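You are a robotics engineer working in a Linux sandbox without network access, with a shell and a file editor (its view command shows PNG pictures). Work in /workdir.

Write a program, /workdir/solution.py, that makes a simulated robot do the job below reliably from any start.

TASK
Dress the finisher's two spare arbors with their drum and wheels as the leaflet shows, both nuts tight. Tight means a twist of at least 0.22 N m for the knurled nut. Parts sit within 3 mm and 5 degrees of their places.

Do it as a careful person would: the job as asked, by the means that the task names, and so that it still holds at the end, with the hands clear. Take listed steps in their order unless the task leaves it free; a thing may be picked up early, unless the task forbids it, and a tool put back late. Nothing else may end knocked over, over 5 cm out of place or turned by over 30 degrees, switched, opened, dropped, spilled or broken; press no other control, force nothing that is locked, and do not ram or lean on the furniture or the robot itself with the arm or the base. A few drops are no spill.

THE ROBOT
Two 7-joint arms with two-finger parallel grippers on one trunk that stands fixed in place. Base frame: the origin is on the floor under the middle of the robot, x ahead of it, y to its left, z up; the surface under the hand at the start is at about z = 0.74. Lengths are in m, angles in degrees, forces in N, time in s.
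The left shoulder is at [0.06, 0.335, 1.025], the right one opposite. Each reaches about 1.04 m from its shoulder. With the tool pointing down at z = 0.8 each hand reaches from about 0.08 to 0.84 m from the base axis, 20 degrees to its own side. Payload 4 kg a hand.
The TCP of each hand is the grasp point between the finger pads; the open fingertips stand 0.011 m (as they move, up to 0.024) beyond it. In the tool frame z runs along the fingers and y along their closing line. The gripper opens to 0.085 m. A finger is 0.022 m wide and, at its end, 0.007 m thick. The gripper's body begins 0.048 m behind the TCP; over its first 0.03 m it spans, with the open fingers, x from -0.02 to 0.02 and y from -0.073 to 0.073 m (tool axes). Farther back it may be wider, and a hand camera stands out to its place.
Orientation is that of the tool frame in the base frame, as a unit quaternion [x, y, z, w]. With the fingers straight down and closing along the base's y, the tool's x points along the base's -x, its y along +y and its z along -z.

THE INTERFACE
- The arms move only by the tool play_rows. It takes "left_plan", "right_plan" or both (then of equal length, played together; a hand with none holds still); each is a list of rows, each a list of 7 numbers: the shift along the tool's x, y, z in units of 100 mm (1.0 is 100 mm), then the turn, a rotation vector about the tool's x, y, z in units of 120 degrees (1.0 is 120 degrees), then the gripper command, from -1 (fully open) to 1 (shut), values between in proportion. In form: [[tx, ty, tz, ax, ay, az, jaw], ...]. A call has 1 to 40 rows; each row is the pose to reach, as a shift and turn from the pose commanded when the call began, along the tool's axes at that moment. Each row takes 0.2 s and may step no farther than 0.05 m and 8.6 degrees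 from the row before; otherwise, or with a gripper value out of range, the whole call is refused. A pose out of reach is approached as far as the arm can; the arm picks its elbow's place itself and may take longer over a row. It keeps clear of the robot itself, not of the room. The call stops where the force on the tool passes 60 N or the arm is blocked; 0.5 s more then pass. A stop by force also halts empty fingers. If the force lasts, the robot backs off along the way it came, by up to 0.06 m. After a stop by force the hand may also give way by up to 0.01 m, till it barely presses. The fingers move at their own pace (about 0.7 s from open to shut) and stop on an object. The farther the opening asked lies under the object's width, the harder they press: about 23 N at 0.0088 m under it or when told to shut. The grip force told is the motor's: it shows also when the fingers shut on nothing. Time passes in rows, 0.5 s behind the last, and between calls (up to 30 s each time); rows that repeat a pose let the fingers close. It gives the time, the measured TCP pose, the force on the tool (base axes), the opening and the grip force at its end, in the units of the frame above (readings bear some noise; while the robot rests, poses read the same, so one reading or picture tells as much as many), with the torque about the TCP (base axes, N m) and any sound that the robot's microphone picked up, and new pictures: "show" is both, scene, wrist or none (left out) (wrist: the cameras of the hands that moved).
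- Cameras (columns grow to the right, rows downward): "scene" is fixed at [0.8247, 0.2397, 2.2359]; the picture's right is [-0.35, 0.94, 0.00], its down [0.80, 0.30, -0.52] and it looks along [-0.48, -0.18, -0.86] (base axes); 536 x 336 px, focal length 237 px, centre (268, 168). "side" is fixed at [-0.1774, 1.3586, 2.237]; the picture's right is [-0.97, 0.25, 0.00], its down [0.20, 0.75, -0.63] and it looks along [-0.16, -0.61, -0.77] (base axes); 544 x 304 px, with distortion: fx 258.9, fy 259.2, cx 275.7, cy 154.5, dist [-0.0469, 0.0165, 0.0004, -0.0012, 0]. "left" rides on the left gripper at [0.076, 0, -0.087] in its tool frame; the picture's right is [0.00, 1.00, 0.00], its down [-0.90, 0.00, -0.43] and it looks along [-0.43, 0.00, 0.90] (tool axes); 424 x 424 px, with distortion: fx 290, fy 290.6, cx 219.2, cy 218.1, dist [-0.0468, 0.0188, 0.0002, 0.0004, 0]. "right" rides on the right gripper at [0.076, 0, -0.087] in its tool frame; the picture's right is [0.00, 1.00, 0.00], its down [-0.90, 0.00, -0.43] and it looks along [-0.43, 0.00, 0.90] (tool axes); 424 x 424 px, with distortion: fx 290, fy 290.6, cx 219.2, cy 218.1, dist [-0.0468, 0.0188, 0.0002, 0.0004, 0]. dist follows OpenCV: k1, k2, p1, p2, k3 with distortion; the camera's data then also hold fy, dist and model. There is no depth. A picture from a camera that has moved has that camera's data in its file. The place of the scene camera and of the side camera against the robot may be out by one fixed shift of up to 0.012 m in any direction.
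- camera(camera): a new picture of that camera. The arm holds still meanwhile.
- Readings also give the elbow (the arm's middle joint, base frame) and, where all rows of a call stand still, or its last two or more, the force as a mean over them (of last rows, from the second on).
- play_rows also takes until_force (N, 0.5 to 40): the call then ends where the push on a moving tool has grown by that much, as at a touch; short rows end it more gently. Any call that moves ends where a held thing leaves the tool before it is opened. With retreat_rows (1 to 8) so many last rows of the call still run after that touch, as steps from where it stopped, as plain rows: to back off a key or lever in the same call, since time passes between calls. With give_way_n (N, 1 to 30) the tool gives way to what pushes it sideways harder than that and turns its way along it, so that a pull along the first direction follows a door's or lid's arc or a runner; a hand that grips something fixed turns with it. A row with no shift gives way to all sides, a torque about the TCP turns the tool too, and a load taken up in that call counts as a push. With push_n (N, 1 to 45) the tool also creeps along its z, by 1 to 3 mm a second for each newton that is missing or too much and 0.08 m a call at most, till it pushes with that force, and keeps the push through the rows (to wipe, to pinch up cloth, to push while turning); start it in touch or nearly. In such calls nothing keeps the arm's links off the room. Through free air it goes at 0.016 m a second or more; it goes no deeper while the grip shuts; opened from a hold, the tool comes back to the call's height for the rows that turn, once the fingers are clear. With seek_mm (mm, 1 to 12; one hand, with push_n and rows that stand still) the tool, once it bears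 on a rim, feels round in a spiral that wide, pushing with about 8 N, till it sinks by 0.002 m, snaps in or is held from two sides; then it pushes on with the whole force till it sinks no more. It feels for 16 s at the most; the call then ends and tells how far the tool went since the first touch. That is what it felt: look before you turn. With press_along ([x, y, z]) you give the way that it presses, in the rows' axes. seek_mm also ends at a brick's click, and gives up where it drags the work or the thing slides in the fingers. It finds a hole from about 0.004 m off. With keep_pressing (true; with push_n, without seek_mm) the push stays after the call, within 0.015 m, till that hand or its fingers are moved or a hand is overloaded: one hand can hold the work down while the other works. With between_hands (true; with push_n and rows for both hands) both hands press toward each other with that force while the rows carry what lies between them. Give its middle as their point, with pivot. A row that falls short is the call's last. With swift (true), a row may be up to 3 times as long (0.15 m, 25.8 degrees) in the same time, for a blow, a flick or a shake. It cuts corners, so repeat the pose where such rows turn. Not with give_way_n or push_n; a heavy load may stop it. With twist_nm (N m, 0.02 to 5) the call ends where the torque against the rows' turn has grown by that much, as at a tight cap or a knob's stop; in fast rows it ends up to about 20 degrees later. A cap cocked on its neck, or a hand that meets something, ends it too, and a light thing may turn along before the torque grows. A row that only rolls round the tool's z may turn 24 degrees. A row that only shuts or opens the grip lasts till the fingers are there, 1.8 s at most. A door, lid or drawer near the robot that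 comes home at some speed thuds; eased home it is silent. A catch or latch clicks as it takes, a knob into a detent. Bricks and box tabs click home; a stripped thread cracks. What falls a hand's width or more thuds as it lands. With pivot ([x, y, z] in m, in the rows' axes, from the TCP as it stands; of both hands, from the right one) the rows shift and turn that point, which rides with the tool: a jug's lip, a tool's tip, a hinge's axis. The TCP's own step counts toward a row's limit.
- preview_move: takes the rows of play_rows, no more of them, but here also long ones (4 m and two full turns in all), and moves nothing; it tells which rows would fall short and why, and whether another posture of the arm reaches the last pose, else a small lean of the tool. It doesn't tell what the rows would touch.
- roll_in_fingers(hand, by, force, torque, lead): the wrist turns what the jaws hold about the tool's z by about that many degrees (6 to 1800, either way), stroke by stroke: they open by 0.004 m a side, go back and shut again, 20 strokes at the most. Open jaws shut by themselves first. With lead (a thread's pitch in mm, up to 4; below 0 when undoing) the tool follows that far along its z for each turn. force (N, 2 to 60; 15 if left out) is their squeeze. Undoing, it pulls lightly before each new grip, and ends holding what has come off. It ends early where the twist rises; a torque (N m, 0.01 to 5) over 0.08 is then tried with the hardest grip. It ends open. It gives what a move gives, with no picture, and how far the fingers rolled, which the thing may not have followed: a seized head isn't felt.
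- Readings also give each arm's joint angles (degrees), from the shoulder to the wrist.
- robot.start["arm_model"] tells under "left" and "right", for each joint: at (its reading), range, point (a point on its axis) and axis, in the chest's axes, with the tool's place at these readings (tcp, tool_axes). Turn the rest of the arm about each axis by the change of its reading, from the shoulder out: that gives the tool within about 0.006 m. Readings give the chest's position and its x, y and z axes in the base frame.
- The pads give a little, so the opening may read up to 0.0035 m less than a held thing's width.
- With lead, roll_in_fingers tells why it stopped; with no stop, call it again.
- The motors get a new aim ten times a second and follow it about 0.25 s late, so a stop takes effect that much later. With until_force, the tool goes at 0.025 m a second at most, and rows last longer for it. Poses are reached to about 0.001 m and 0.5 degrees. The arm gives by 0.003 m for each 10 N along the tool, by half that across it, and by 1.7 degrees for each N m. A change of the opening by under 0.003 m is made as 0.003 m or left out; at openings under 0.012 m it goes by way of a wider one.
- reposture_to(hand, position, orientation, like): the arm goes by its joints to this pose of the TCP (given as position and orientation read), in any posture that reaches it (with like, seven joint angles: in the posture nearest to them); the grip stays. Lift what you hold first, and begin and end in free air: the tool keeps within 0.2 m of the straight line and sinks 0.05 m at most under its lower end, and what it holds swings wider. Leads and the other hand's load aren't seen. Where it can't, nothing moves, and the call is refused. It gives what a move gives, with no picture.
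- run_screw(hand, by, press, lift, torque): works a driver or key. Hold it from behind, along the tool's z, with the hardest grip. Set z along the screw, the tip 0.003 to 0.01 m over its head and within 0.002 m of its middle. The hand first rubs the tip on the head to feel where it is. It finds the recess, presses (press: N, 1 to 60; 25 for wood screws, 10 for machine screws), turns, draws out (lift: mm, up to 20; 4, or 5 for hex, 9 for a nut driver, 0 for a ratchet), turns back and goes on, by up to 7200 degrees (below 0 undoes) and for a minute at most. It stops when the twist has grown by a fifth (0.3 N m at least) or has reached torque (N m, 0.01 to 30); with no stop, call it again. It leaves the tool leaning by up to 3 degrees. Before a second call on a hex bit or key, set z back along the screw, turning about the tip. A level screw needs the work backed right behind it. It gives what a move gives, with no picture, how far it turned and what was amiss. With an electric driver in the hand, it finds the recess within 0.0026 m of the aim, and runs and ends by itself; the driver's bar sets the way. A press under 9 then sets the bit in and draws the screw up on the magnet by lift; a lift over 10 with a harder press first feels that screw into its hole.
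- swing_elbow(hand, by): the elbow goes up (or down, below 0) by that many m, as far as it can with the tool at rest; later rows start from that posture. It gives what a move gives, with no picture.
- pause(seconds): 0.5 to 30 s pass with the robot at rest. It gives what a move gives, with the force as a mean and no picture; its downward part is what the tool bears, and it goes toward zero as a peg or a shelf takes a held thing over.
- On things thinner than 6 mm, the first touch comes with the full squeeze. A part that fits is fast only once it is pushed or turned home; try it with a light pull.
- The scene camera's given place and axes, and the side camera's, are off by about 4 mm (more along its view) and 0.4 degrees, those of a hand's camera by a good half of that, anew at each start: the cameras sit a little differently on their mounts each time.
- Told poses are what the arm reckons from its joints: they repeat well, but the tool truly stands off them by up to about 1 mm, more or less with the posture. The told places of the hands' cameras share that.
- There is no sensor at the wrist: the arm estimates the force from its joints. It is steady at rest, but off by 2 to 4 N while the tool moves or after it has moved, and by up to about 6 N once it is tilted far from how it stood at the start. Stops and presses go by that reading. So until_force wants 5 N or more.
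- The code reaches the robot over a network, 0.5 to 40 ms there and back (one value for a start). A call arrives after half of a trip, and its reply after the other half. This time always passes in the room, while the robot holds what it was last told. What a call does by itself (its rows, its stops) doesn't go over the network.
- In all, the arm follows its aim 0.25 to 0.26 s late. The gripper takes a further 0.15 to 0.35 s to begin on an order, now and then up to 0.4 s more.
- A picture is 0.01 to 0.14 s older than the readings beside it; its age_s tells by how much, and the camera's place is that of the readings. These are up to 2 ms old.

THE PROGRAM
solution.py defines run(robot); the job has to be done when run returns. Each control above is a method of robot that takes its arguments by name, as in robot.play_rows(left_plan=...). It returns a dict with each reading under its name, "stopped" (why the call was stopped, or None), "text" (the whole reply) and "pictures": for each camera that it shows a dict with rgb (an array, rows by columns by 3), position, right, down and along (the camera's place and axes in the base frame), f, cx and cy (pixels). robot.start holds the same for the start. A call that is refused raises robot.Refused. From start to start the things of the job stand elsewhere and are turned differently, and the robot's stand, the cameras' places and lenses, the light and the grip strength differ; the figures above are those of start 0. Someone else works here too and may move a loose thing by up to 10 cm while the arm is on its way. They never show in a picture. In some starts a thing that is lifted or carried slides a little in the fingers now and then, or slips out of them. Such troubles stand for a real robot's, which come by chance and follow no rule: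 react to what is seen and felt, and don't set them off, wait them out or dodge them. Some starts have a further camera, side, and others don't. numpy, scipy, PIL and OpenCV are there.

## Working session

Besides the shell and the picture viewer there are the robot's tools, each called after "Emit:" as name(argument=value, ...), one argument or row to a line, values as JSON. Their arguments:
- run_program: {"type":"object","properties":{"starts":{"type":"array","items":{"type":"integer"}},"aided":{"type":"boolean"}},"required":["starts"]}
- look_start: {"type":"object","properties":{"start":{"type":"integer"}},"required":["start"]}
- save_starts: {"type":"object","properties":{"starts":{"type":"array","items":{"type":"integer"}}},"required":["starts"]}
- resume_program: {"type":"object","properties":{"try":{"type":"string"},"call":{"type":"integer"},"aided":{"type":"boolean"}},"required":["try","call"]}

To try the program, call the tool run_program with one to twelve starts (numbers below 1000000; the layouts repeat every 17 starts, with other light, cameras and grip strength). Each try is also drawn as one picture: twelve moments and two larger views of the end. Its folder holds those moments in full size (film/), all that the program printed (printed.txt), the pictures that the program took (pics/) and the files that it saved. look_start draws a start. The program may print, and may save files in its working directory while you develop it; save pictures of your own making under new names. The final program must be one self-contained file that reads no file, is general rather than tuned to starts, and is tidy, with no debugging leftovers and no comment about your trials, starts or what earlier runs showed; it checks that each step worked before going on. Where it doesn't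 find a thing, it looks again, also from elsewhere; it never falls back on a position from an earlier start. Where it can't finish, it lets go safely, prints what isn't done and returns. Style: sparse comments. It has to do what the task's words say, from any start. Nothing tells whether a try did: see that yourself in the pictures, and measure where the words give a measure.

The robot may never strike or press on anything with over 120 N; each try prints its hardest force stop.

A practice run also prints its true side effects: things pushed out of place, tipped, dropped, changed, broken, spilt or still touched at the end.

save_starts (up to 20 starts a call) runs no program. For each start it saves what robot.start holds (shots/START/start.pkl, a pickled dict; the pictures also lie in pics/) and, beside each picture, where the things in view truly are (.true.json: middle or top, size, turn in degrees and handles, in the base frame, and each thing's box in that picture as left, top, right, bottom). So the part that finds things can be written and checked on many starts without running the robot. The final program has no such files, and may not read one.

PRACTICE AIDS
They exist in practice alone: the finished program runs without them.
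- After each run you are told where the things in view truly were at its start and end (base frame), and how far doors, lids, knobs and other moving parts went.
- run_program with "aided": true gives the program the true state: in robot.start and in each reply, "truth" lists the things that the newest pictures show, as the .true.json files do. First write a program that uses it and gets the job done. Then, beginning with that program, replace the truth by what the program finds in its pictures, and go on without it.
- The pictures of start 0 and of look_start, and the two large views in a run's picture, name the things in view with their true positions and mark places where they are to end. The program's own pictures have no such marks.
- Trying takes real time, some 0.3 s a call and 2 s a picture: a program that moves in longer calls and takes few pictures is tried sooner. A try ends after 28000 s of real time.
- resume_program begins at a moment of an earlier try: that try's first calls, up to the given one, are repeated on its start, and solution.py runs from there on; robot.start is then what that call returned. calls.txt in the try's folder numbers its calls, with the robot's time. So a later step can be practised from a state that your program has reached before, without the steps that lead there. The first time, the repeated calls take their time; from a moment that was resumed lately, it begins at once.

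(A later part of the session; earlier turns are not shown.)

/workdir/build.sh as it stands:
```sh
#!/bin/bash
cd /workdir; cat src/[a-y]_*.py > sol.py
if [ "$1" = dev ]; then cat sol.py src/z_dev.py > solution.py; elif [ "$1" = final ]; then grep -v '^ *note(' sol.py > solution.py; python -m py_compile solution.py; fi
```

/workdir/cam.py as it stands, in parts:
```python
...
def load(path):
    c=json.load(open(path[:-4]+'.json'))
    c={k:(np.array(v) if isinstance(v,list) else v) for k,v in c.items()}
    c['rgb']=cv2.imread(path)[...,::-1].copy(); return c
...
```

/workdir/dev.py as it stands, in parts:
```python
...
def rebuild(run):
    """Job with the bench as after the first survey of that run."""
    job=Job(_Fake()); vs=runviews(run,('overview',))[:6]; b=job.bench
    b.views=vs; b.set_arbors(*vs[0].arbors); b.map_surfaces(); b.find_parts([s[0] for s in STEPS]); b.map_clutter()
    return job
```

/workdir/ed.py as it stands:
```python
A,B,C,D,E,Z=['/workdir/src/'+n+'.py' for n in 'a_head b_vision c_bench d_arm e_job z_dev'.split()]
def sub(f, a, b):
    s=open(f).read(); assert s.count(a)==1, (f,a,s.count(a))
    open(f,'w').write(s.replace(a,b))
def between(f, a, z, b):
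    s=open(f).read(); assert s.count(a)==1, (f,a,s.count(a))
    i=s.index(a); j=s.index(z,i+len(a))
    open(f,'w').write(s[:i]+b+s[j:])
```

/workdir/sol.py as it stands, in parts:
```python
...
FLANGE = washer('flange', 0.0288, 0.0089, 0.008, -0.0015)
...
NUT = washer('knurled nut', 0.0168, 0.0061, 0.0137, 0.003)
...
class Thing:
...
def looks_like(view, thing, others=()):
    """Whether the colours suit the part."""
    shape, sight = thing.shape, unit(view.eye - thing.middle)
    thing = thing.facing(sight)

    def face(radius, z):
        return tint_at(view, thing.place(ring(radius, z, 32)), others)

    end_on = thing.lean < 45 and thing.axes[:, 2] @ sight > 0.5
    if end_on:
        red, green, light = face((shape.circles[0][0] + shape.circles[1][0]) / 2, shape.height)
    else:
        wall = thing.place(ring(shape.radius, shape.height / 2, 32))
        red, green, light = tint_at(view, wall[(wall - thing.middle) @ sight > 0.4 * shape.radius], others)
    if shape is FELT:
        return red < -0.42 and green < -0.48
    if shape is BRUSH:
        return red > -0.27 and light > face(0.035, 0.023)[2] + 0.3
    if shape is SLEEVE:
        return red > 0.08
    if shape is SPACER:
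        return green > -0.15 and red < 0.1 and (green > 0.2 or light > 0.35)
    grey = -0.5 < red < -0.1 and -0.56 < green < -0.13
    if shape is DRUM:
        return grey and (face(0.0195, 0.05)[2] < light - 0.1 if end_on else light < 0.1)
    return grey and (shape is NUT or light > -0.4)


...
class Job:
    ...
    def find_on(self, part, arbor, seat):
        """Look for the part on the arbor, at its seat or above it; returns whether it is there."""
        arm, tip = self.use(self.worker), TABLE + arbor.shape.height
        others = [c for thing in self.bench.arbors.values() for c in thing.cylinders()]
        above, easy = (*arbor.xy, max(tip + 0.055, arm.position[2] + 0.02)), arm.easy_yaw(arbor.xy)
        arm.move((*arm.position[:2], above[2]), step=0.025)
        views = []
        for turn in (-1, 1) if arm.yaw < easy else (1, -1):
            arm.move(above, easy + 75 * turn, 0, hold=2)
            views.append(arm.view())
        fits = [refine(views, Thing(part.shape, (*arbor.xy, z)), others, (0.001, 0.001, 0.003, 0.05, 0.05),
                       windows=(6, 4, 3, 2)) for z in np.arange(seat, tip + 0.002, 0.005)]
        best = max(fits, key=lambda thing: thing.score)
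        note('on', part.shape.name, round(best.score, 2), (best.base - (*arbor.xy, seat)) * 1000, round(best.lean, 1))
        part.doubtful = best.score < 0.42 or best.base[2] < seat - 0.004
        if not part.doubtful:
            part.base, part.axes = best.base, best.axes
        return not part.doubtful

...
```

```bash
cd /workdir && python - <<'EOF'
from ed import *
sub(C,"""    return grey and (shape is NUT or light > -0.4)
""","""    if shape is FLANGE:  # of one shade, unlike the end of the drum
        return grey and light > -0.4 and (not end_on or face(0.0225, 0.008)[2] > face(0.013, 0.008)[2] - 0.33)
    return grey
""")
sub(E,"""        part.doubtful = best.score < 0.42 or best.base[2] < seat - 0.004
""","""        part.doubtful = (best.score < 0.48 or best.base[2] < seat - 0.004
                         or not any(looks_like(view, best, others) for view in views))
""")
EOF
./build.sh; python t19.py | grep -v '^     '; python - <<'EOF'
import pickle, numpy as np
R=pickle.load(open('/workdir/v/on.pkl','rb'))
print([(r[0],round(r[4],2)) for r in R if r[1]=='neg' and r[2]==9 and r[4]>0.3])
for kind in ('pos','neg','LOW'):
    d=[r[8][2,2]-r[8][0,2] for r in R if r[1]==kind and r[3]=='flange' and (kind=='pos' or r[2]==7)]
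    print(kind,min(d),max(d))
EOF
cat t15.py
```

```text
[]
0 flange pos 30 score 0.84..0.90 looks any/all 30 30 dz -2.2..-0.3
1 flange pos 30 score 0.86..0.92 looks any/all 30 30 dz -2.6..-0.2
2 rubber drum pos 26 score 0.75..0.80 looks any/all 26 26 dz -0.9..0.3
2 rubber drum neg 26 score 0.05..0.10 looks any/all 3 0 dz -1.0..59.6
3 sanding sleeve pos 25 score 0.75..0.86 looks any/all 25 25 dz -3.6..0.4
3 sanding sleeve neg 25 score 0.41..0.48 looks any/all 0 0 dz -3.6..-2.5
4 brush wheel pos 25 score 0.78..0.84 looks any/all 25 25 dz -2.0..-0.6
4 brush wheel neg 25 score 0.05..0.11 looks any/all 9 1 dz -0.6..14.5
5 brass spacer pos 25 score 0.61..0.79 looks any/all 25 25 dz -1.9..-0.0
5 brass spacer neg 25 score 0.14..0.21 looks any/all 7 0 dz 0.2..3.4
6 felt wheel pos 25 score 0.85..0.92 looks any/all 25 25 dz -1.7..-0.8
6 felt wheel neg 25 score 0.04..0.08 looks any/all 0 0 dz 0.3..9.7
7 flange pos 23 score 0.79..0.86 looks any/all 23 23 dz -1.5..-0.6
7 flange neg 26 score 0.35..0.40 looks any/all 0 0 dz -1.1..1.0
7 flange LOW 3 score 0.39..0.47 looks any/all 0 0 dz -1.3..-0.1
8 flange pos 25 score 0.63..0.79 looks any/all 25 25 dz -1.0..0.6
8 flange neg 25 score 0.17..0.22 looks any/all 25 25 dz 3.5..5.3
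9 knurled nut pos 49 score 0.60..0.78 looks any/all 49 49 dz -1.2..10.9
9 knurled nut neg 49 score 0.18..0.53 looks any/all 49 49 dz -3.1..5.7
10 knurled nut pos 50 score 0.59..0.76 looks any/all 50 50 dz -0.2..11.1
10 knurled nut neg 50 score 0.15..0.21 looks any/all 50 50 dz 3.9..6.2
[('034_start54', np.float32(0.53)), ('034_start54', np.float32(0.53)), ('034_start58', np.float32(0.46)), ('034_start58', np.float32(0.46))]
pos -0.010004491 0.11017749
neg -0.78432566 -0.48987985
LOW -0.8201088 -0.69248414
"""replay hunts offline: t15.py RUN..."""
from dev import *
import sys,re
from multiprocessing import Pool
def groups(run):
    vs=runviews(run,('hunt',)); G=[]
    L={int(m[1]):m[2] for m in re.finditer(r'#(\d+) hunt ([a-z ]+?) (?:\[|None)',open(glob.glob(f'runs/{run}*')[0]+'/log.txt').read())}
    cur=[]
    for v in vs:
        cur.append(v)
        if v.r['n'] in L: G.append((BYNAME[L[v.r['n']]],cur)); cur=[]
    return G
def one(run):
    out=[]; job=rebuild(run); b=job.bench; last=None
    for shape,vs in groups(run):
        T={}
        for v in vs:
            for t in true_things(v): T[(t.shape.name,*(t.xy*50).round())]=t
        eye=(vs[0].tool[0][:2]+vs[1].tool[0][:2])/2+(0.06,0)
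        mine=[t for t in T.values() if t.shape is shape and not(min(norm(t.xy-a.xy) for a in b.arbors.values())<0.004) and not any(norm(t.xy-p)<0.006 for p in b.pegs)]
        if not mine: continue
        tr=min(mine,key=lambda t:norm(t.xy-eye))
        if last is not None and norm(tr.middle-last)<0.001: continue
        last=tr.middle
        rest=[t for t in T.values() if t is not tr and norm(t.middle-tr.middle)>0.003]
        b.fitted=[t for t in rest if min(norm(t.xy-a.xy) for a in b.arbors.values())<0.004]
        b.loose=[t for t in rest if t not in b.fitted]
        t0=time.process_time()
        f=b.search_astray(vs[:2],shape,b.things(),(eye,0.19)); s1=f and f.score
        e1=f and norm(f.middle-tr.middle)*1000
        if f and len(vs)>2: f=b.search_astray(vs,shape,b.things(),(f.xy,0.02))
        lean=min(tr.score,180-tr.score)
        bad=not f or norm(f.middle-tr.middle)>0.003 or abs(f.lean-lean)>6
        if bad or '-a' in sys.argv: out.append('%s %s #%d %s n%d true %s lean %d | '%('BAD' if bad else 'ok ',run,vs[-1].r['n'],shape.name,len(vs),tr.middle.round(3),lean)+('None' if not f else 's %.2f/%.2f err %.0f/%s lean %.0f'%(s1,f.score,e1,((f.middle-tr.middle)*1000).round(1),f.lean))+' %.0fs'%(time.process_time()-t0))
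        else: out.append(None)
    return out
if __name__=='__main__':
    cv2.setNumThreads(1)
    runs=[os.path.basename(d) for a in sys.argv[1:] if a!='-a' for d in sorted(glob.glob(f'runs/{a}*'))]
    R=sum(Pool(os.cpu_count()).map(one,runs,1),[])
    print('\n'.join(r for r in R if r)); print(len(R),'hunts')
```

```bash
cd /workdir && grep -n "of one shade" -A2 src/c_bench.py && grep -n "best.score < 0.48" -A1 src/e_job.py && cat > t20.py <<'EOF'
from dev import *
from multiprocessing import Pool
def one(run):
    job=rebuild(run); b=job.bench
    return run,len(b.loose),[round(float(t.score),2) for t in b.loose if t.shape is FLANGE]
if __name__=='__main__':
    cv2.setNumThreads(1)
    runs=[d.split('/')[1] for d in sorted(glob.glob('runs/019*')+glob.glob('runs/034*'))]
    for r in Pool(2).map(one,runs,1): print(*r)
EOF
time python t20.py
```

```text
28:    if shape is FLANGE:  # of one shade, unlike the end of the drum
29-        return grey and light > -0.4 and (not end_on or face(0.0225, 0.008)[2] > face(0.013, 0.008)[2] - 0.33)
30-    return grey
359:        part.doubtful = (best.score < 0.48 or best.base[2] < seat - 0.004
360-                         or not any(looks_like(view, best, others) for view in views))
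019_start41 10 [0.87, 0.85, 0.84, 0.84]
019_start42 11 [0.95, 0.9, 0.89, 0.86]
019_start43 11 [0.87, 0.87, 0.84, 0.83]
019_start44 11 [0.9, 0.89, 0.85, 0.83]
019_start45 11 [0.88, 0.87, 0.87, 0.86]
019_start46 11 [0.84, 0.83, 0.83, 0.82]
019_start47 11 [0.93, 0.87, 0.85, 0.81]
019_start48 11 [0.92, 0.92, 0.88, 0.85]
019_start49 11 [0.86, 0.86, 0.86, 0.82]
019_start50 11 [0.96, 0.96, 0.89, 0.89]
034_start51 11 [0.88, 0.87, 0.85, 0.84]
034_start52 11 [0.88, 0.86, 0.84, 0.83]
034_start53 11 [0.94, 0.91, 0.86, 0.82]
034_start54 11 [0.92, 0.87, 0.84, 0.8]
034_start55 11 [0.88, 0.87, 0.87, 0.86]
034_start56 11 [0.91, 0.88, 0.86, 0.84]
034_start57 11 [0.85, 0.84, 0.82, 0.82]
034_start58 11 [0.88, 0.86, 0.85, 0.84]
034_start59 11 [0.94, 0.89, 0.88, 0.85]
034_start60 11 [0.88, 0.88, 0.84, 0.83]
034_start61 11 [0.93, 0.9, 0.87, 0.86]
034_start62 11 [0.87, 0.86, 0.86, 0.86]
real	5m53.264s
user	11m25.018s
sys	0m14.874s
```

```bash
cd /workdir && time timeout 560 python t15.py 028 033
```

```text
real	9m20.017s
user	0m0.609s
sys	0m0.063s
```

```bash
cd /workdir; pkill -f t15.py; ps aux | grep -c 't15' ; sed -e 's/for shape,vs in groups(run):/for shape,vs in [g for g in groups(run) if g[0] is FLANGE]:/' -e 's/    out=\[\]; job=rebuild(run)/    if not any(g[0] is FLANGE for g in groups(run)): return []\n    out=[]; job=rebuild(run)/' t15.py > t21.py; (timeout 900 python t21.py -a 028 029 033 > v/t21.txt 2>&1 &) ; python an.py 034 30
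```

```text
1
== 034_start51 {'relay': 3, 'seek': 1} roll ['274', '293'] peak [0.0, 0.23]
   #294 put down [0.4200 -0.0300 0.7400] -40 -24
== 034_start52 {'relay': 5, 'seek': 0} roll ['275', '1'] peak [0.32, 0.11]
   #69 hunt flange [0.3614 -0.0292 0.7400] 0 1
   #116 hunt flange [0.3615 -0.0303 0.7400] 0 1.01
   #128 LOST flange [0.3608 -0.0306 0.9125]
   #134 hunt flange [0.3610 -0.0269 0.7400] 0 1.02
   #254 hunt spacer [0.4207 -0.0300 0.7400] 0 1
   #363 LOST nut [0.6996 0.2889 0.9608]
   #368 hunt nut [0.7015 0.2906 0.7400] 0 0.78
   #381 LOST nut [0.4165 -0.0327 0.9591]
   #387 hunt nut [0.3998 -0.0465 0.7400] 0 0.8
   #485 LOST nut [0.7617 0.2639 0.9613]
   #490 hunt nut [0.7681 0.2649 0.7400] 0 0.74
== 034_start53 {'relay': 3, 'seek': 0} roll ['294', '268'] peak [0.11, 0.27]
   #145 LOST brush [0.4511 -0.3764 0.9600]
   #150 hunt brush [0.4495 -0.3761 0.7400] 0 0.95
   #234 LOST flange [0.7528 -0.1564 0.8338]
   #246 hunt flange [0.7627 -0.1538 0.7560] 0 0.92
   #315 pregrasp 0.04 [-0.8 2.6 0.0]
   #320 hunt flange [0.5123 -0.0403 0.7400] 0 1
== 034_start54 {'relay': 6, 'seek': 1} roll ['267', '254'] peak [0.03, 0.05]
   #139 hunt drum [0.4238 0.1408 0.7400] 0 0.83
   #206 shut in nut 0.003954 0.00202
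   #352 LOST flange [0.5555 0.0660 0.9595]
   #358 on flange 0.47 [-0.0807 0.0193 -1.2749] 1.1
   #479 LOST nut [0.4253 0.1409 0.9611]
   #484 hunt nut [0.4271 0.1407 0.7400] 0 0.82
== 034_start55 {'relay': 6, 'seek': 1} roll ['270', '254'] peak [0.35, 0.01]
   #69 hunt flange [0.4064 -0.0557 0.7400] 0 0.99
   #118 hunt flange [0.4070 -0.0552 0.7400] 0 0.99
   #152 pregrasp 0.4 [-2.2 0.6 0.0]
   #168 hunt drum [0.4105 -0.0543 0.7400] 0 0.84
   #201 pregrasp 0.41 [-1.9 -0.3 0.0]
   #217 hunt sleeve [0.4045 -0.0529 0.7400] 0 0.85
   #289 hunt spacer [0.4164 -0.0453 0.7400] 0 0.98
   #495 hunt nut [0.4150 -0.0293 0.7400] 0 0.8
== 034_start56 {'relay': 2, 'seek': 2} roll ['279', '252'] peak [0.04, -0.01]
   #144 seek -0.0117 [0.5528 -0.0835 0.7713]
   #246 seek 0.0063 [0.5558 -0.2162 0.8374]
   #404 put down [0.4200 -0.0300 0.7400] -40 -24
== 034_start57 {'relay': 3, 'seek': 0} roll ['294', '11'] peak [0.24, 0.02]
   #95 hunt flange [0.3509 -0.0752 0.7400] 0 1.02
   #215 hunt spacer [0.4156 -0.0296 0.7400] 0 0.97
   #282 LOST flange [0.5561 -0.0327 0.8549]
   #288 on flange 0.39 [-0.4 0.1 -0.1] 1
   #293 hunt flange [0.6371 0.0679 0.7400] 0 0.97
   #437 put down [0.4100 -0.0300 0.7400] -50 -24
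   #450 hunt nut [0.4103 -0.0293 0.7400] 0 0.77
   #460 LOST nut [0.4108 -0.0306 0.9607]
   #465 hunt nut [0.3988 -0.0279 0.7400] 0 0.74
   #475 LOST nut [0.4009 -0.0281 0.8512]
   #481 hunt nut [0.3992 -0.0285 0.7400] 0 0.72
== 034_start58 {'relay': 4, 'seek': 2} roll ['268', '303'] peak [-0.1, 0.12]
   #268 LOST flange [0.5553 -0.0337 0.8554]
   #274 on flange 0.43 [0.3298 -0.0507 -0.9066] 1.3
   #443 seek 0.0036 [0.5553 -0.1660 0.8841]
== 034_start59 {'relay': 5, 'seek': 1} roll ['318', '269'] peak [-0.08, 0.16]
   #59 LOST flange [0.4134 -0.0259 0.9607]
   #65 hunt flange [0.4407 -0.0247 0.7400] 0 1.03
   #100 LOST flange [0.7421 -0.2265 0.9407]
   #111 hunt flange [0.7418 -0.2264 0.7560] 0 0.8
   #240 put down [0.4200 -0.0300 0.7400] -40 -24
   #335 LOST flange [0.5173 -0.0000 0.9607]
   #341 hunt flange [0.5664 0.0054 0.7400] 0 1.01
   #354 LOST flange [0.5772 -0.0672 0.9592]
   #359 hunt flange [0.5424 -0.0056 0.7400] 0 1
   #394 LOST nut [0.5063 0.0639 0.9423]
   #400 hunt nut [0.5037 0.0661 0.7400] 0 0.82
== 034_start60 {'relay': 4, 'seek': 1} roll ['269', '278'] peak [-0.11, -0.16]
== 034_start61 {'relay': 3, 'seek': 0} roll ['563', '278'] peak [0.02, -0.04]
== 034_start62 {'relay': 4, 'seek': 0} roll ['526', '303'] peak [0.07, 0.32]
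   #416 LOST nut [0.6798 0.2074 0.8565]
   #422 hunt nut [0.6838 0.2086 0.7400] 0 0.79
```

```bash
cd /workdir && for s in 52 57; do echo == $s; grep -E ' (roll|last|on knurled|down|seek|!) ' runs/034_start$s/log.txt | tail -12 | cut -c1-150; done; echo == 56; sed -n '/#13[0-9]/,/#15[0-9]/p;/#24[0-9]/p;/#25[0-4]/p' runs/034_start56/log.txt | cut -c1-150
```

```text
== 52
  822 #458 roll 275 0.08 0.0484
  838 #464 last 0.034 22 0.32
  847 #470 on knurled nut 0.71 [0.1 -0.1 -0.1] 0.5
  870 #484 ! play the held thing left the tool; the commanded pose is now the  {'heard': 'thud'}
  896 #501 put down [0.4150 -0.0300 0.7400] -20 -12
  935 #527 down 0.0031 [0.5547 -0.0657 0.8836]
  944 #533 on knurled nut 0.63 [-0.1 0.0 11.1] 0.3
 1097 #587 ! roll the twist at the wrist rose to the torque asked for 
 1097 #587 roll 1 0.06 0.0484
 1108 #593 ! play the torque grew by the amount asked; the commanded pose is n 
 1108 #593 last 0.0324 22.4 0.11
 1119 #599 on knurled nut 0.73 [0.2472 0.1421 0.4001] 1.5
== 57
  756 #415 last 0.0317 31.1 0.24
  766 #421 on knurled nut 0.7 [-0.2120 0.0489 -0.5718] 0.6
  789 #437 put down [0.4100 -0.0300 0.7400] -50 -24
  823 #459 ! play the held thing left the tool; the commanded pose is now the  {'heard': 'thud'}
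  847 #474 ! play the held thing left the tool; the commanded pose is now the  
  882 #498 down 0.0032 [0.5552 -0.1649 0.8837]
  893 #504 on knurled nut 0.62 [-0.1 0.2 11.1] 0.4
 1048 #558 ! roll the twist at the wrist rose to the torque asked for 
 1048 #558 roll 11 -0.04 0.0481
 1055 #564 ! play the torque grew by the amount asked; the commanded pose is n 
 1055 #564 last 0.0317 31.9 0.02
 1065 #570 on knurled nut 0.73 [-0.3068 0.0319 0.4925] 1.2
== 56
  239 #130 track 0.78 [-3.5 -2.9 0.0]
  244 #133 pregrasp 0.66 [0.1 0.4 0.0]
  252 #140 load 0.7 [0.4 0.2 17.8] 0.1
  257 #143 down 0.0313 [0.5553 -0.0844 0.8143]
  274 #144 ! play it sank and bears again, or is held from two sides; the comm 
  274 #144 seek -0.0117 [0.5528 -0.0835 0.7713]
  284 #150 on sanding sleeve 0.77 [0.7 0.9 -0.1] 1.8
  438 #242 load 0.7 [0.2 0.3 31.1] -0.4
  444 #245 down 0.0061 [0.5559 -0.2160 0.8370]
  450 #246 ! play it sank and bears again, or is held from two sides; the comm 
  450 #246 seek 0.0063 [0.5558 -0.2162 0.8374]
  453 #250 load 0.7 [0.2 -0.0 35.7] -0
  459 #253 down 0.0016 [0.5561 -0.2158 0.8325]
```

```bash
cd /workdir && cat runs/034_start57/printed.txt | head -30; tail -22 runs/034_start57/calls.txt | cut -c1-200
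```

```text
Both arbors are dressed and both nuts are tight.
t 1071 calls 573 cpu 60
552 1027.0 s play_rows
553 1028.8 s play_rows
554 1031.4 s play_rows
555 1032.3 s play_rows
556 1033.9 s play_rows
557 1034.8 s play_rows
558 1047.8 s roll_in_fingers
559 1048.8 s play_rows
560 1050.1 s play_rows
561 1051.1 s play_rows
562 1052.6 s play_rows
563 1053.6 s play_rows
564 1055.2 s play_rows
565 1056.5 s play_rows
566 1057.4 s play_rows
567 1059.8 s play_rows
568 1059.8 s camera
569 1064.7 s play_rows
570 1064.8 s camera
571 1065.6 s play_rows
572 1068.2 s swing_elbow
573 1070.6 s play_rows
```

```bash
cd /workdir
./build.sh dev && tail -3 solution.py && grep -c FAULTS solution.py && cat v/t21.txt
```

```text
            return s.carries(arm)
    return ok
Job.pick = _pick2
3
```

Emit:
run_program(
  starts=[63,64,65,66,67,68,69,70,71,72,73,74],
)

```text
start 63: the program ran to its end; ended at 996 s after 521 calls; force stops 0; side effects: none; picture: runs/041_start63/film.png
truly, at the start (base frame, m): steel flange middle [0.719, 0.109, 0.76], turned -95.0 degrees; rubber drum middle [0.569, 0.169, 0.765], turned -132.0 degrees; sanding sleeve middle [0.372, 0.128, 0.765], turned 65.0 degrees; steel flange middle [0.711, 0.019, 0.76], turned -95.0 degrees; steel flange middle [0.703, -0.071, 0.76], turned -95.0 degrees; brush wheel middle [0.459, -0.261, 0.757], turned -48.0 degrees; brass spacer middle [0.471, -0.132, 0.747], turned -125.0 degrees; felt wheel middle [0.662, -0.467, 0.756], turned 17.0 degrees; steel flange middle [0.695, -0.16, 0.76], turned -95.0 degrees; knurled nut middle [0.432, 0.003, 0.747], turned -32.0 degrees; knurled nut middle [0.63, 0.243, 0.747], turned 173.0 degrees
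truly, at the end (base frame, m): steel flange middle [0.556, -0.166, 0.868], turned -171.0 degrees; rubber drum middle [0.555, -0.033, 0.809], turned 142.0 degrees; sanding sleeve middle [0.555, -0.033, 0.809], turned 10.0 degrees; steel flange middle [0.555, -0.033, 0.838], turned 165.0 degrees; steel flange middle [0.555, -0.166, 0.78], turned -161.0 degrees; brush wheel middle [0.555, -0.166, 0.801], turned -67.0 degrees; felt wheel middle [0.555, -0.166, 0.848], turned 28.0 degrees; steel flange middle [0.555, -0.034, 0.78], turned -108.0 degrees; knurled nut middle [0.555, -0.034, 0.849], turned -83.0 degrees; knurled nut middle [0.555, -0.166, 0.88], turned 44.0 degrees; heel block middle [0.56, 0.32, 0.763], turned -90.0 degrees
Both arbors are dressed and both nuts are tight.
t 996 calls 521 cpu 34

start 64: the program ran to its end; ended at 1039 s after 547 calls; force stops 0; side effects: none; picture: runs/041_start64/film.png
truly, at the start (base frame, m): steel flange middle [0.733, 0.037, 0.76], turned -83.0 degrees; rubber drum middle [0.636, 0.065, 0.765], turned 12.0 degrees; sanding sleeve middle [0.423, 0.063, 0.765], turned 34.0 degrees; steel flange middle [0.744, -0.053, 0.76], turned -83.0 degrees; steel flange middle [0.756, -0.142, 0.76], turned -83.0 degrees; brush wheel middle [0.523, -0.384, 0.757], turned 44.0 degrees; brass spacer middle [0.506, -0.128, 0.747], turned 105.0 degrees; felt wheel middle [0.71, -0.37, 0.756], turned -80.0 degrees; steel flange middle [0.768, -0.231, 0.76], turned -83.0 degrees; knurled nut middle [0.759, 0.164, 0.747], turned -173.0 degrees; knurled nut middle [0.538, 0.07, 0.747], turned -81.0 degrees; heel block middle [0.61, 0.32, 0.763], turned -90.0 degrees
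truly, at the end (base frame, m): steel flange middle [0.606, -0.166, 0.868], turned -179.0 degrees; rubber drum middle [0.605, -0.034, 0.809], turned -22.0 degrees; sanding sleeve middle [0.605, -0.034, 0.809], turned -13.0 degrees; steel flange middle [0.605, -0.034, 0.838], turned -148.0 degrees; steel flange middle [0.605, -0.034, 0.78], turned -137.0 degrees; brush wheel middle [0.605, -0.166, 0.801], turned 51.0 degrees; felt wheel middle [0.605, -0.165, 0.848], turned -76.0 degrees; steel flange middle [0.605, -0.165, 0.78], turned 168.0 degrees; knurled nut middle [0.605, -0.166, 0.88], turned 78.0 degrees; heel block middle [0.61, 0.32, 0.763], turned -90.0 degrees
Both arbors are dressed and both nuts are tight.
t 1039 calls 547 cpu 32

start 65: the program ran to its end; ended at 1020 s after 515 calls; force stops 0; side effects: none; picture: runs/041_start65/film.png
truly, at the start (base frame, m): steel flange middle [0.641, -0.041, 0.76], turned -78.0 degrees; rubber drum middle [0.784, 0.175, 0.765], turned -124.0 degrees; sanding sleeve middle [0.477, -0.067, 0.765], turned 134.0 degrees; steel flange middle [0.661, -0.129, 0.76], turned -78.0 degrees; steel flange middle [0.68, -0.217, 0.76], turned -78.0 degrees; brush wheel middle [0.457, -0.353, 0.757], turned 114.0 degrees; brass spacer middle [0.65, 0.187, 0.747], turned -30.0 degrees; felt wheel middle [0.706, -0.413, 0.756], turned 10.0 degrees; steel flange middle [0.7, -0.305, 0.76], turned -78.0 degrees; knurled nut middle [0.453, -0.229, 0.747], turned 170.0 degrees; knurled nut middle [0.698, 0.07, 0.747], turned 105.0 degrees; heel block middle [0.56, 0.27, 0.763], turned -90.0 degrees
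truly, at the end (base frame, m): steel flange middle [0.555, -0.084, 0.78], turned -114.0 degrees; rubber drum middle [0.555, -0.084, 0.809], turned 134.0 degrees; sanding sleeve middle [0.554, -0.084, 0.809], turned 111.0 degrees; steel flange middle [0.555, -0.216, 0.78], turned -159.0 degrees; steel flange middle [0.556, -0.084, 0.838], turned -92.0 degrees; brush wheel middle [0.555, -0.215, 0.801], turned 113.0 degrees; felt wheel middle [0.555, -0.216, 0.848], turned 24.0 degrees; steel flange middle [0.555, -0.216, 0.868], turned -79.0 degrees; knurled nut middle [0.555, -0.216, 0.88], turned 22.0 degrees; heel block middle [0.56, 0.27, 0.763], turned -90.0 degrees; spreader spindle middle [0.665, 0.527, 0.77], turned -90.0 degrees
Both arbors are dressed and both nuts are tight.
t 1020 calls 515 cpu 45

start 66: the program ran to its end; ended at 1331 s after 668 calls; force stops 0; side effects: none; picture: runs/041_start66/film.png
truly, at the start (base frame, m): steel flange middle [0.683, -0.003, 0.76], turned -81.0 degrees; rubber drum middle [0.529, 0.187, 0.765], turned 63.0 degrees; sanding sleeve middle [0.641, 0.096, 0.765], turned 75.0 degrees; steel flange middle [0.697, -0.092, 0.76], turned -81.0 degrees; steel flange middle [0.711, -0.181, 0.76], turned -81.0 degrees; brush wheel middle [0.496, -0.352, 0.757], turned -16.0 degrees; brass spacer middle [0.709, 0.132, 0.747], turned 77.0 degrees; felt wheel middle [0.653, -0.469, 0.756], turned -107.0 degrees; steel flange middle [0.725, -0.27, 0.76], turned -81.0 degrees; knurled nut middle [0.484, -0.166, 0.747], turned 5.0 degrees; knurled nut middle [0.684, 0.22, 0.747], turned 41.0 degrees; heel block middle [0.56, 0.32, 0.763], turned -90.0 degrees
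truly, at the end (base frame, m): steel flange middle [0.555, -0.034, 0.78], turned -165.0 degrees; rubber drum middle [0.555, -0.034, 0.809], turned 15.0 degrees; sanding sleeve middle [0.555, -0.035, 0.809], turned 10.0 degrees; steel flange middle [0.555, -0.166, 0.78], turned -109.0 degrees; steel flange middle [0.555, -0.034, 0.838], turned -110.0 degrees; brush wheel middle [0.555, -0.166, 0.801], turned -22.0 degrees; felt wheel middle [0.555, -0.166, 0.848], turned -95.0 degrees; steel flange middle [0.555, -0.166, 0.868], turned -87.0 degrees; knurled nut middle [0.555, -0.166, 0.88], turned -68.0 degrees; heel block middle [0.56, 0.32, 0.763], turned -90.0 degrees
Both arbors are dressed and both nuts are tight.
t 1331 calls 668 cpu 66

start 67: the program ran to its end; ended at 2662 s after 1275 calls; force stops 0; side effects: none; picture: runs/041_start67/film.png
truly, at the start (base frame, m): steel flange middle [0.732, -0.054, 0.76], turned -92.0 degrees; rubber drum middle [0.381, 0.076, 0.765], turned -40.0 degrees; sanding sleeve middle [0.599, -0.038, 0.765], turned 44.0 degrees; steel flange middle [0.73, -0.144, 0.76], turned -92.0 degrees; steel flange middle [0.727, -0.234, 0.76], turned -92.0 degrees; brush wheel middle [0.592, -0.445, 0.757], turned -6.0 degrees; brass spacer middle [0.531, 0.073, 0.747], turned 53.0 degrees; felt wheel middle [0.723, -0.471, 0.756], turned -74.0 degrees; steel flange middle [0.725, -0.324, 0.76], turned -92.0 degrees; knurled nut middle [0.708, 0.039, 0.747], turned 39.0 degrees; knurled nut middle [0.576, 0.143, 0.747], turned -83.0 degrees
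truly, at the end (base frame, m): steel flange middle [0.555, -0.266, 0.868], turned -156.0 degrees; rubber drum middle [0.555, -0.134, 0.809], turned -92.0 degrees; sanding sleeve middle [0.555, -0.134, 0.809], turned 15.0 degrees; steel flange middle [0.555, -0.266, 0.78], turned -111.0 degrees; steel flange middle [0.555, -0.134, 0.78], turned -120.0 degrees; brush wheel middle [0.555, -0.266, 0.801], turned 8.0 degrees; felt wheel middle [0.555, -0.266, 0.848], turned -63.0 degrees; steel flange middle [0.556, -0.134, 0.838], turned -93.0 degrees; knurled nut middle [0.555, -0.134, 0.851], turned 84.0 degrees; heel block middle [0.56, 0.22, 0.763], turned -90.0 degrees; spreader spindle middle [0.665, 0.477, 0.77], turned -90.0 degrees
Stopped: the knurled nut does not go on the sanding arbor
Not done: knurled nut on the sanding arbor
Not done: knurled nut on the polishing arbor
t 2662 calls 1275 cpu 67

start 68: the program ran to its end; ended at 1001 s after 513 calls; force stops 0; side effects: none; picture: runs/041_start68/film.png
truly, at the start (base frame, m): steel flange middle [0.683, 0.034, 0.76], turned -89.0 degrees; rubber drum middle [0.449, -0.066, 0.765], turned -149.0 degrees; sanding sleeve middle [0.462, 0.137, 0.765], turned -77.0 degrees; steel flange middle [0.685, -0.056, 0.76], turned -89.0 degrees; steel flange middle [0.686, -0.146, 0.76], turned -89.0 degrees; brush wheel middle [0.475, -0.335, 0.757], turned 150.0 degrees; brass spacer middle [0.591, 0.101, 0.747], turned -165.0 degrees; felt wheel middle [0.693, -0.414, 0.756], turned 162.0 degrees; steel flange middle [0.687, -0.236, 0.76], turned -89.0 degrees; knurled nut middle [0.641, 0.251, 0.747], turned -89.0 degrees; knurled nut middle [0.839, 0.063, 0.747], turned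 129.0 degrees; heel block middle [0.61, 0.32, 0.763], turned -90.0 degrees
truly, at the end (base frame, m): steel flange middle [0.605, -0.166, 0.868], turned -90.0 degrees; rubber drum middle [0.605, -0.034, 0.809], turned 176.0 degrees; sanding sleeve middle [0.605, -0.034, 0.809], turned -126.0 degrees; steel flange middle [0.605, -0.034, 0.78], turned -113.0 degrees; steel flange middle [0.605, -0.166, 0.78], turned -124.0 degrees; brush wheel middle [0.605, -0.166, 0.801], turned 157.0 degrees; felt wheel middle [0.605, -0.166, 0.848], turned 169.0 degrees; steel flange middle [0.606, -0.034, 0.838], turned -88.0 degrees; knurled nut middle [0.605, -0.166, 0.88], turned 113.0 degrees; knurled nut middle [0.605, -0.034, 0.849], turned 15.0 degrees; heel block middle [0.61, 0.32, 0.763], turned -90.0 degrees
Both arbors are dressed and both nuts are tight.
t 1001 calls 513 cpu 26

start 69: the program ran to its end; ended at 1068 s after 548 calls; force stops 0; side effects: none; picture: runs/041_start69/film.png
truly, at the start (base frame, m): steel flange middle [0.654, 0.129, 0.76], turned -81.0 degrees; rubber drum middle [0.428, 0.187, 0.765], turned 145.0 degrees; sanding sleeve middle [0.455, 0.047, 0.765], turned -56.0 degrees; steel flange middle [0.669, 0.04, 0.76], turned -81.0 degrees; steel flange middle [0.683, -0.049, 0.76], turned -81.0 degrees; brush wheel middle [0.404, -0.176, 0.757], turned 146.0 degrees; brass spacer middle [0.502, 0.272, 0.747], turned -111.0 degrees; felt wheel middle [0.646, -0.337, 0.756], turned -11.0 degrees; steel flange middle [0.697, -0.138, 0.76], turned -81.0 degrees; knurled nut middle [0.781, 0.262, 0.747], turned -87.0 degrees; knurled nut middle [0.701, 0.288, 0.747], turned -92.0 degrees; heel block middle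 [0.56, 0.42, 0.763], turned -90.0 degrees; brass keeper middle [0.7, 0.41, 0.759], turned -90.0 degrees; flange board middle [0.676, -0.005, 0.748], turned -81.0 degrees; thumb nut middle [0.665, 0.46, 0.753], turned -90.0 degrees
truly, at the end (base frame, m): steel flange middle [0.555, -0.065, 0.78], turned -105.0 degrees; rubber drum middle [0.555, 0.066, 0.809], turned 96.0 degrees; sanding sleeve middle [0.556, 0.066, 0.809], turned -101.0 degrees; steel flange middle [0.555, 0.066, 0.78], turned -107.0 degrees; steel flange middle [0.556, 0.066, 0.838], turned -116.0 degrees; brush wheel middle [0.555, -0.066, 0.801], turned 114.0 degrees; felt wheel middle [0.555, -0.065, 0.848], turned -11.0 degrees; knurled nut middle [0.555, -0.066, 0.88], turned 157.0 degrees; knurled nut middle [0.555, 0.066, 0.849], turned 156.0 degrees; heel block middle [0.56, 0.42, 0.763], turned -90.0 degrees
Both arbors are dressed and both nuts are tight.
t 1068 calls 548 cpu 37

start 70: the program ran to its end; ended at 1002 s after 537 calls; force stops 0; side effects: none; picture: runs/041_start70/film.png
truly, at the start (base frame, m): steel flange middle [0.776, -0.061, 0.76], turned -95.0 degrees; rubber drum middle [0.512, 0.114, 0.765], turned -76.0 degrees; sanding sleeve middle [0.523, -0.21, 0.765], turned 98.0 degrees; steel flange middle [0.769, -0.15, 0.76], turned -95.0 degrees; steel flange middle [0.761, -0.24, 0.76], turned -95.0 degrees; brush wheel middle [0.451, -0.375, 0.757], turned -2.0 degrees; brass spacer middle [0.665, 0.035, 0.747], turned 82.0 degrees; felt wheel middle [0.675, -0.448, 0.756], turned 75.0 degrees; steel flange middle [0.753, -0.33, 0.76], turned -95.0 degrees; knurled nut middle [0.78, 0.019, 0.747], turned 178.0 degrees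; knurled nut middle [0.682, -0.089, 0.747], turned 82.0 degrees
truly, at the end (base frame, m): steel flange middle [0.605, -0.266, 0.78], turned -159.0 degrees; rubber drum middle [0.605, -0.134, 0.809], turned -124.0 degrees; sanding sleeve middle [0.605, -0.134, 0.809], turned 79.0 degrees; steel flange middle [0.606, -0.266, 0.868], turned -105.0 degrees; steel flange middle [0.605, -0.134, 0.838], turned 147.0 degrees; brush wheel middle [0.605, -0.266, 0.801], turned 6.0 degrees; felt wheel middle [0.605, -0.265, 0.848], turned 85.0 degrees; steel flange middle [0.605, -0.134, 0.78], turned -100.0 degrees; knurled nut middle [0.605, -0.266, 0.88], turned 97.0 degrees; knurled nut middle [0.605, -0.134, 0.849], turned 74.0 degrees
Both arbors are dressed and both nuts are tight.
t 1002 calls 537 cpu 27

start 71: the program ran to its end; ended at 1025 s after 549 calls; force stops 0; side effects: none; picture: runs/041_start71/film.png
truly, at the start (base frame, m): steel flange middle [0.733, 0.067, 0.76], turned -94.0 degrees; rubber drum middle [0.406, 0.31, 0.765], turned 98.0 degrees; sanding sleeve middle [0.525, 0.241, 0.765], turned 11.0 degrees; steel flange middle [0.728, -0.023, 0.76], turned -94.0 degrees; steel flange middle [0.722, -0.113, 0.76], turned -94.0 degrees; brush wheel middle [0.419, -0.028, 0.757], turned 4.0 degrees; brass spacer middle [0.382, 0.226, 0.747], turned -37.0 degrees; felt wheel middle [0.429, -0.174, 0.756], turned -108.0 degrees; steel flange middle [0.716, -0.203, 0.76], turned -94.0 degrees; knurled nut middle [0.619, -0.049, 0.747], turned -65.0 degrees; knurled nut middle [0.624, 0.019, 0.747], turned -153.0 degrees
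truly, at the end (base frame, m): steel flange middle [0.555, 0.066, 0.838], turned -168.0 degrees; rubber drum middle [0.555, 0.066, 0.809], turned 24.0 degrees; sanding sleeve middle [0.555, 0.066, 0.809], turned -56.0 degrees; steel flange middle [0.555, -0.066, 0.78], turned -136.0 degrees; steel flange middle [0.555, 0.066, 0.78], turned -111.0 degrees; brush wheel middle [0.555, -0.065, 0.801], turned -34.0 degrees; felt wheel middle [0.555, -0.066, 0.848], turned -132.0 degrees; steel flange middle [0.555, -0.066, 0.868], turned -105.0 degrees; heel block middle [0.56, 0.42, 0.763], turned -90.0 degrees
Both arbors are dressed and both nuts are tight.
t 1025 calls 549 cpu 33

start 72: the program ran to its end; ended at 1110 s after 575 calls; force stops 0; side effects: none; picture: runs/041_start72/film.png
truly, at the start (base frame, m): steel flange middle [0.663, 0.098, 0.76], turned -76.0 degrees; rubber drum middle [0.464, 0.309, 0.765], turned -149.0 degrees; sanding sleeve middle [0.581, 0.206, 0.765], turned 86.0 degrees; steel flange middle [0.685, 0.011, 0.76], turned -76.0 degrees; steel flange middle [0.707, -0.076, 0.76], turned -76.0 degrees; brush wheel middle [0.503, -0.242, 0.757], turned 88.0 degrees; brass spacer middle [0.653, 0.278, 0.747], turned -176.0 degrees; felt wheel middle [0.676, -0.349, 0.756], turned -101.0 degrees; steel flange middle [0.729, -0.163, 0.76], turned -76.0 degrees; knurled nut middle [0.459, 0.044, 0.747], turned -156.0 degrees; knurled nut middle [0.74, 0.241, 0.747], turned 127.0 degrees; heel block middle [0.56, 0.37, 0.763], turned -90.0 degrees; brass keeper middle [0.7, 0.36, 0.759], turned -90.0 degrees; thumb nut middle [0.665, 0.41, 0.753], turned -90.0 degrees; toe link middle [0.7, 0.46, 0.759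], turned -90.0 degrees; thumb nut middle [0.73, 0.41, 0.753], turned -90.0 degrees
truly, at the end (base frame, m): steel flange middle [0.555, -0.116, 0.78], turned -107.0 degrees; rubber drum middle [0.556, 0.016, 0.809], turned 129.0 degrees; sanding sleeve middle [0.556, 0.015, 0.809], turned 12.0 degrees; steel flange middle [0.555, 0.016, 0.78], turned -104.0 degrees; steel flange middle [0.555, 0.016, 0.838], turned -88.0 degrees; brush wheel middle [0.555, -0.116, 0.801], turned 68.0 degrees; brass spacer middle [0.555, -0.116, 0.825], turned 157.0 degrees; felt wheel middle [0.554, -0.116, 0.848], turned -99.0 degrees; steel flange middle [0.555, -0.116, 0.868], turned -91.0 degrees; knurled nut middle [0.555, 0.016, 0.849], turned 152.0 degrees; knurled nut middle [0.555, -0.116, 0.88], turned 22.0 degrees; heel block middle [0.56, 0.37, 0.763], turned -90.0 degrees
Both arbors are dressed and both nuts are tight.
t 1110 calls 575 cpu 49

start 73: the program ran to its end; ended at 948 s after 486 calls; force stops 0; side effects: none; picture: runs/041_start73/film.png
truly, at the start (base frame, m): steel flange middle [0.692, -0.024, 0.76], turned -90.0 degrees; rubber drum middle [0.459, -0.018, 0.765], turned 153.0 degrees; sanding sleeve middle [0.51, 0.09, 0.765], turned 127.0 degrees; steel flange middle [0.692, -0.114, 0.76], turned -90.0 degrees; steel flange middle [0.692, -0.204, 0.76], turned -90.0 degrees; brush wheel middle [0.444, -0.234, 0.757], turned 175.0 degrees; brass spacer middle [0.609, 0.188, 0.747], turned -102.0 degrees; felt wheel middle [0.722, -0.494, 0.756], turned -168.0 degrees; steel flange middle [0.692, -0.294, 0.76], turned -90.0 degrees; knurled nut middle [0.815, 0.107, 0.747], turned -23.0 degrees; knurled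 nut middle [0.619, -0.124, 0.747], turned 124.0 degrees; heel block middle [0.56, 0.27, 0.763], turned -90.0 degrees; brass keeper middle [0.7, 0.26, 0.759], turned -90.0 degrees; thumb nut middle [0.665, 0.31, 0.753], turned -90.0 degrees; toe link middle [0.7, 0.36, 0.759], turned -90.0 degrees
truly, at the end (base frame, m): steel flange middle [0.556, -0.084, 0.838], turned -117.0 degrees; rubber drum middle [0.555, -0.084, 0.809], turned 114.0 degrees; sanding sleeve middle [0.555, -0.084, 0.809], turned 83.0 degrees; steel flange middle [0.555, -0.083, 0.78], turned -109.0 degrees; brush wheel middle [0.555, -0.216, 0.801], turned 142.0 degrees; felt wheel middle [0.555, -0.216, 0.848], turned -158.0 degrees; steel flange middle [0.556, -0.216, 0.868], turned -94.0 degrees; knurled nut middle [0.555, -0.216, 0.88], turned -113.0 degrees; knurled nut middle [0.555, -0.084, 0.849], turned 97.0 degrees; heel block middle [0.56, 0.27, 0.763], turned -90.0 degrees; spreader spindle middle [0.665, 0.527, 0.77], turned -90.0 degrees
Both arbors are dressed and both nuts are tight.
t 948 calls 486 cpu 34

start 74: the program ran to its end; ended at 912 s after 472 calls; force stops 0; side effects: none; picture: runs/041_start74/film.png
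truly, at the start (base frame, m): steel flange middle [0.711, 0.008, 0.76], turned -90.0 degrees; rubber drum middle [0.465, -0.034, 0.765], turned 133.0 degrees; sanding sleeve middle [0.567, 0.078, 0.765], turned 18.0 degrees; steel flange middle [0.711, -0.082, 0.76], turned -90.0 degrees; steel flange middle [0.711, -0.172, 0.76], turned -90.0 degrees; brush wheel middle [0.526, -0.274, 0.757], turned 30.0 degrees; brass spacer middle [0.702, 0.076, 0.747], turned -131.0 degrees; felt wheel middle [0.673, -0.372, 0.756], turned 82.0 degrees; steel flange middle [0.71, -0.262, 0.76], turned -90.0 degrees; knurled nut middle [0.64, -0.028, 0.747], turned 93.0 degrees; knurled nut middle [0.517, 0.173, 0.747], turned -42.0 degrees; heel block middle [0.56, 0.32, 0.763], turned -90.0 degrees
truly, at the end (base frame, m): steel flange middle [0.556, -0.166, 0.868], turned -113.0 degrees; rubber drum middle [0.555, -0.034, 0.809], turned 96.0 degrees; sanding sleeve middle [0.555, -0.034, 0.809], turned -22.0 degrees; steel flange middle [0.555, -0.166, 0.78], turned -105.0 degrees; steel flange middle [0.555, -0.034, 0.78], turned -168.0 degrees; brush wheel middle [0.555, -0.166, 0.801], turned 22.0 degrees; brass spacer middle [0.556, -0.166, 0.825], turned 158.0 degrees; felt wheel middle [0.555, -0.166, 0.848], turned 86.0 degrees; steel flange middle [0.555, -0.034, 0.838], turned -98.0 degrees; knurled nut middle [0.555, -0.034, 0.849], turned 118.0 degrees; knurled nut middle [0.555, -0.166, 0.88], turned -114.0 degrees; heel block middle [0.56, 0.32, 0.763], turned -90.0 degrees
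Both arbors are dressed and both nuts are tight.
t 912 calls 472 cpu 25
```

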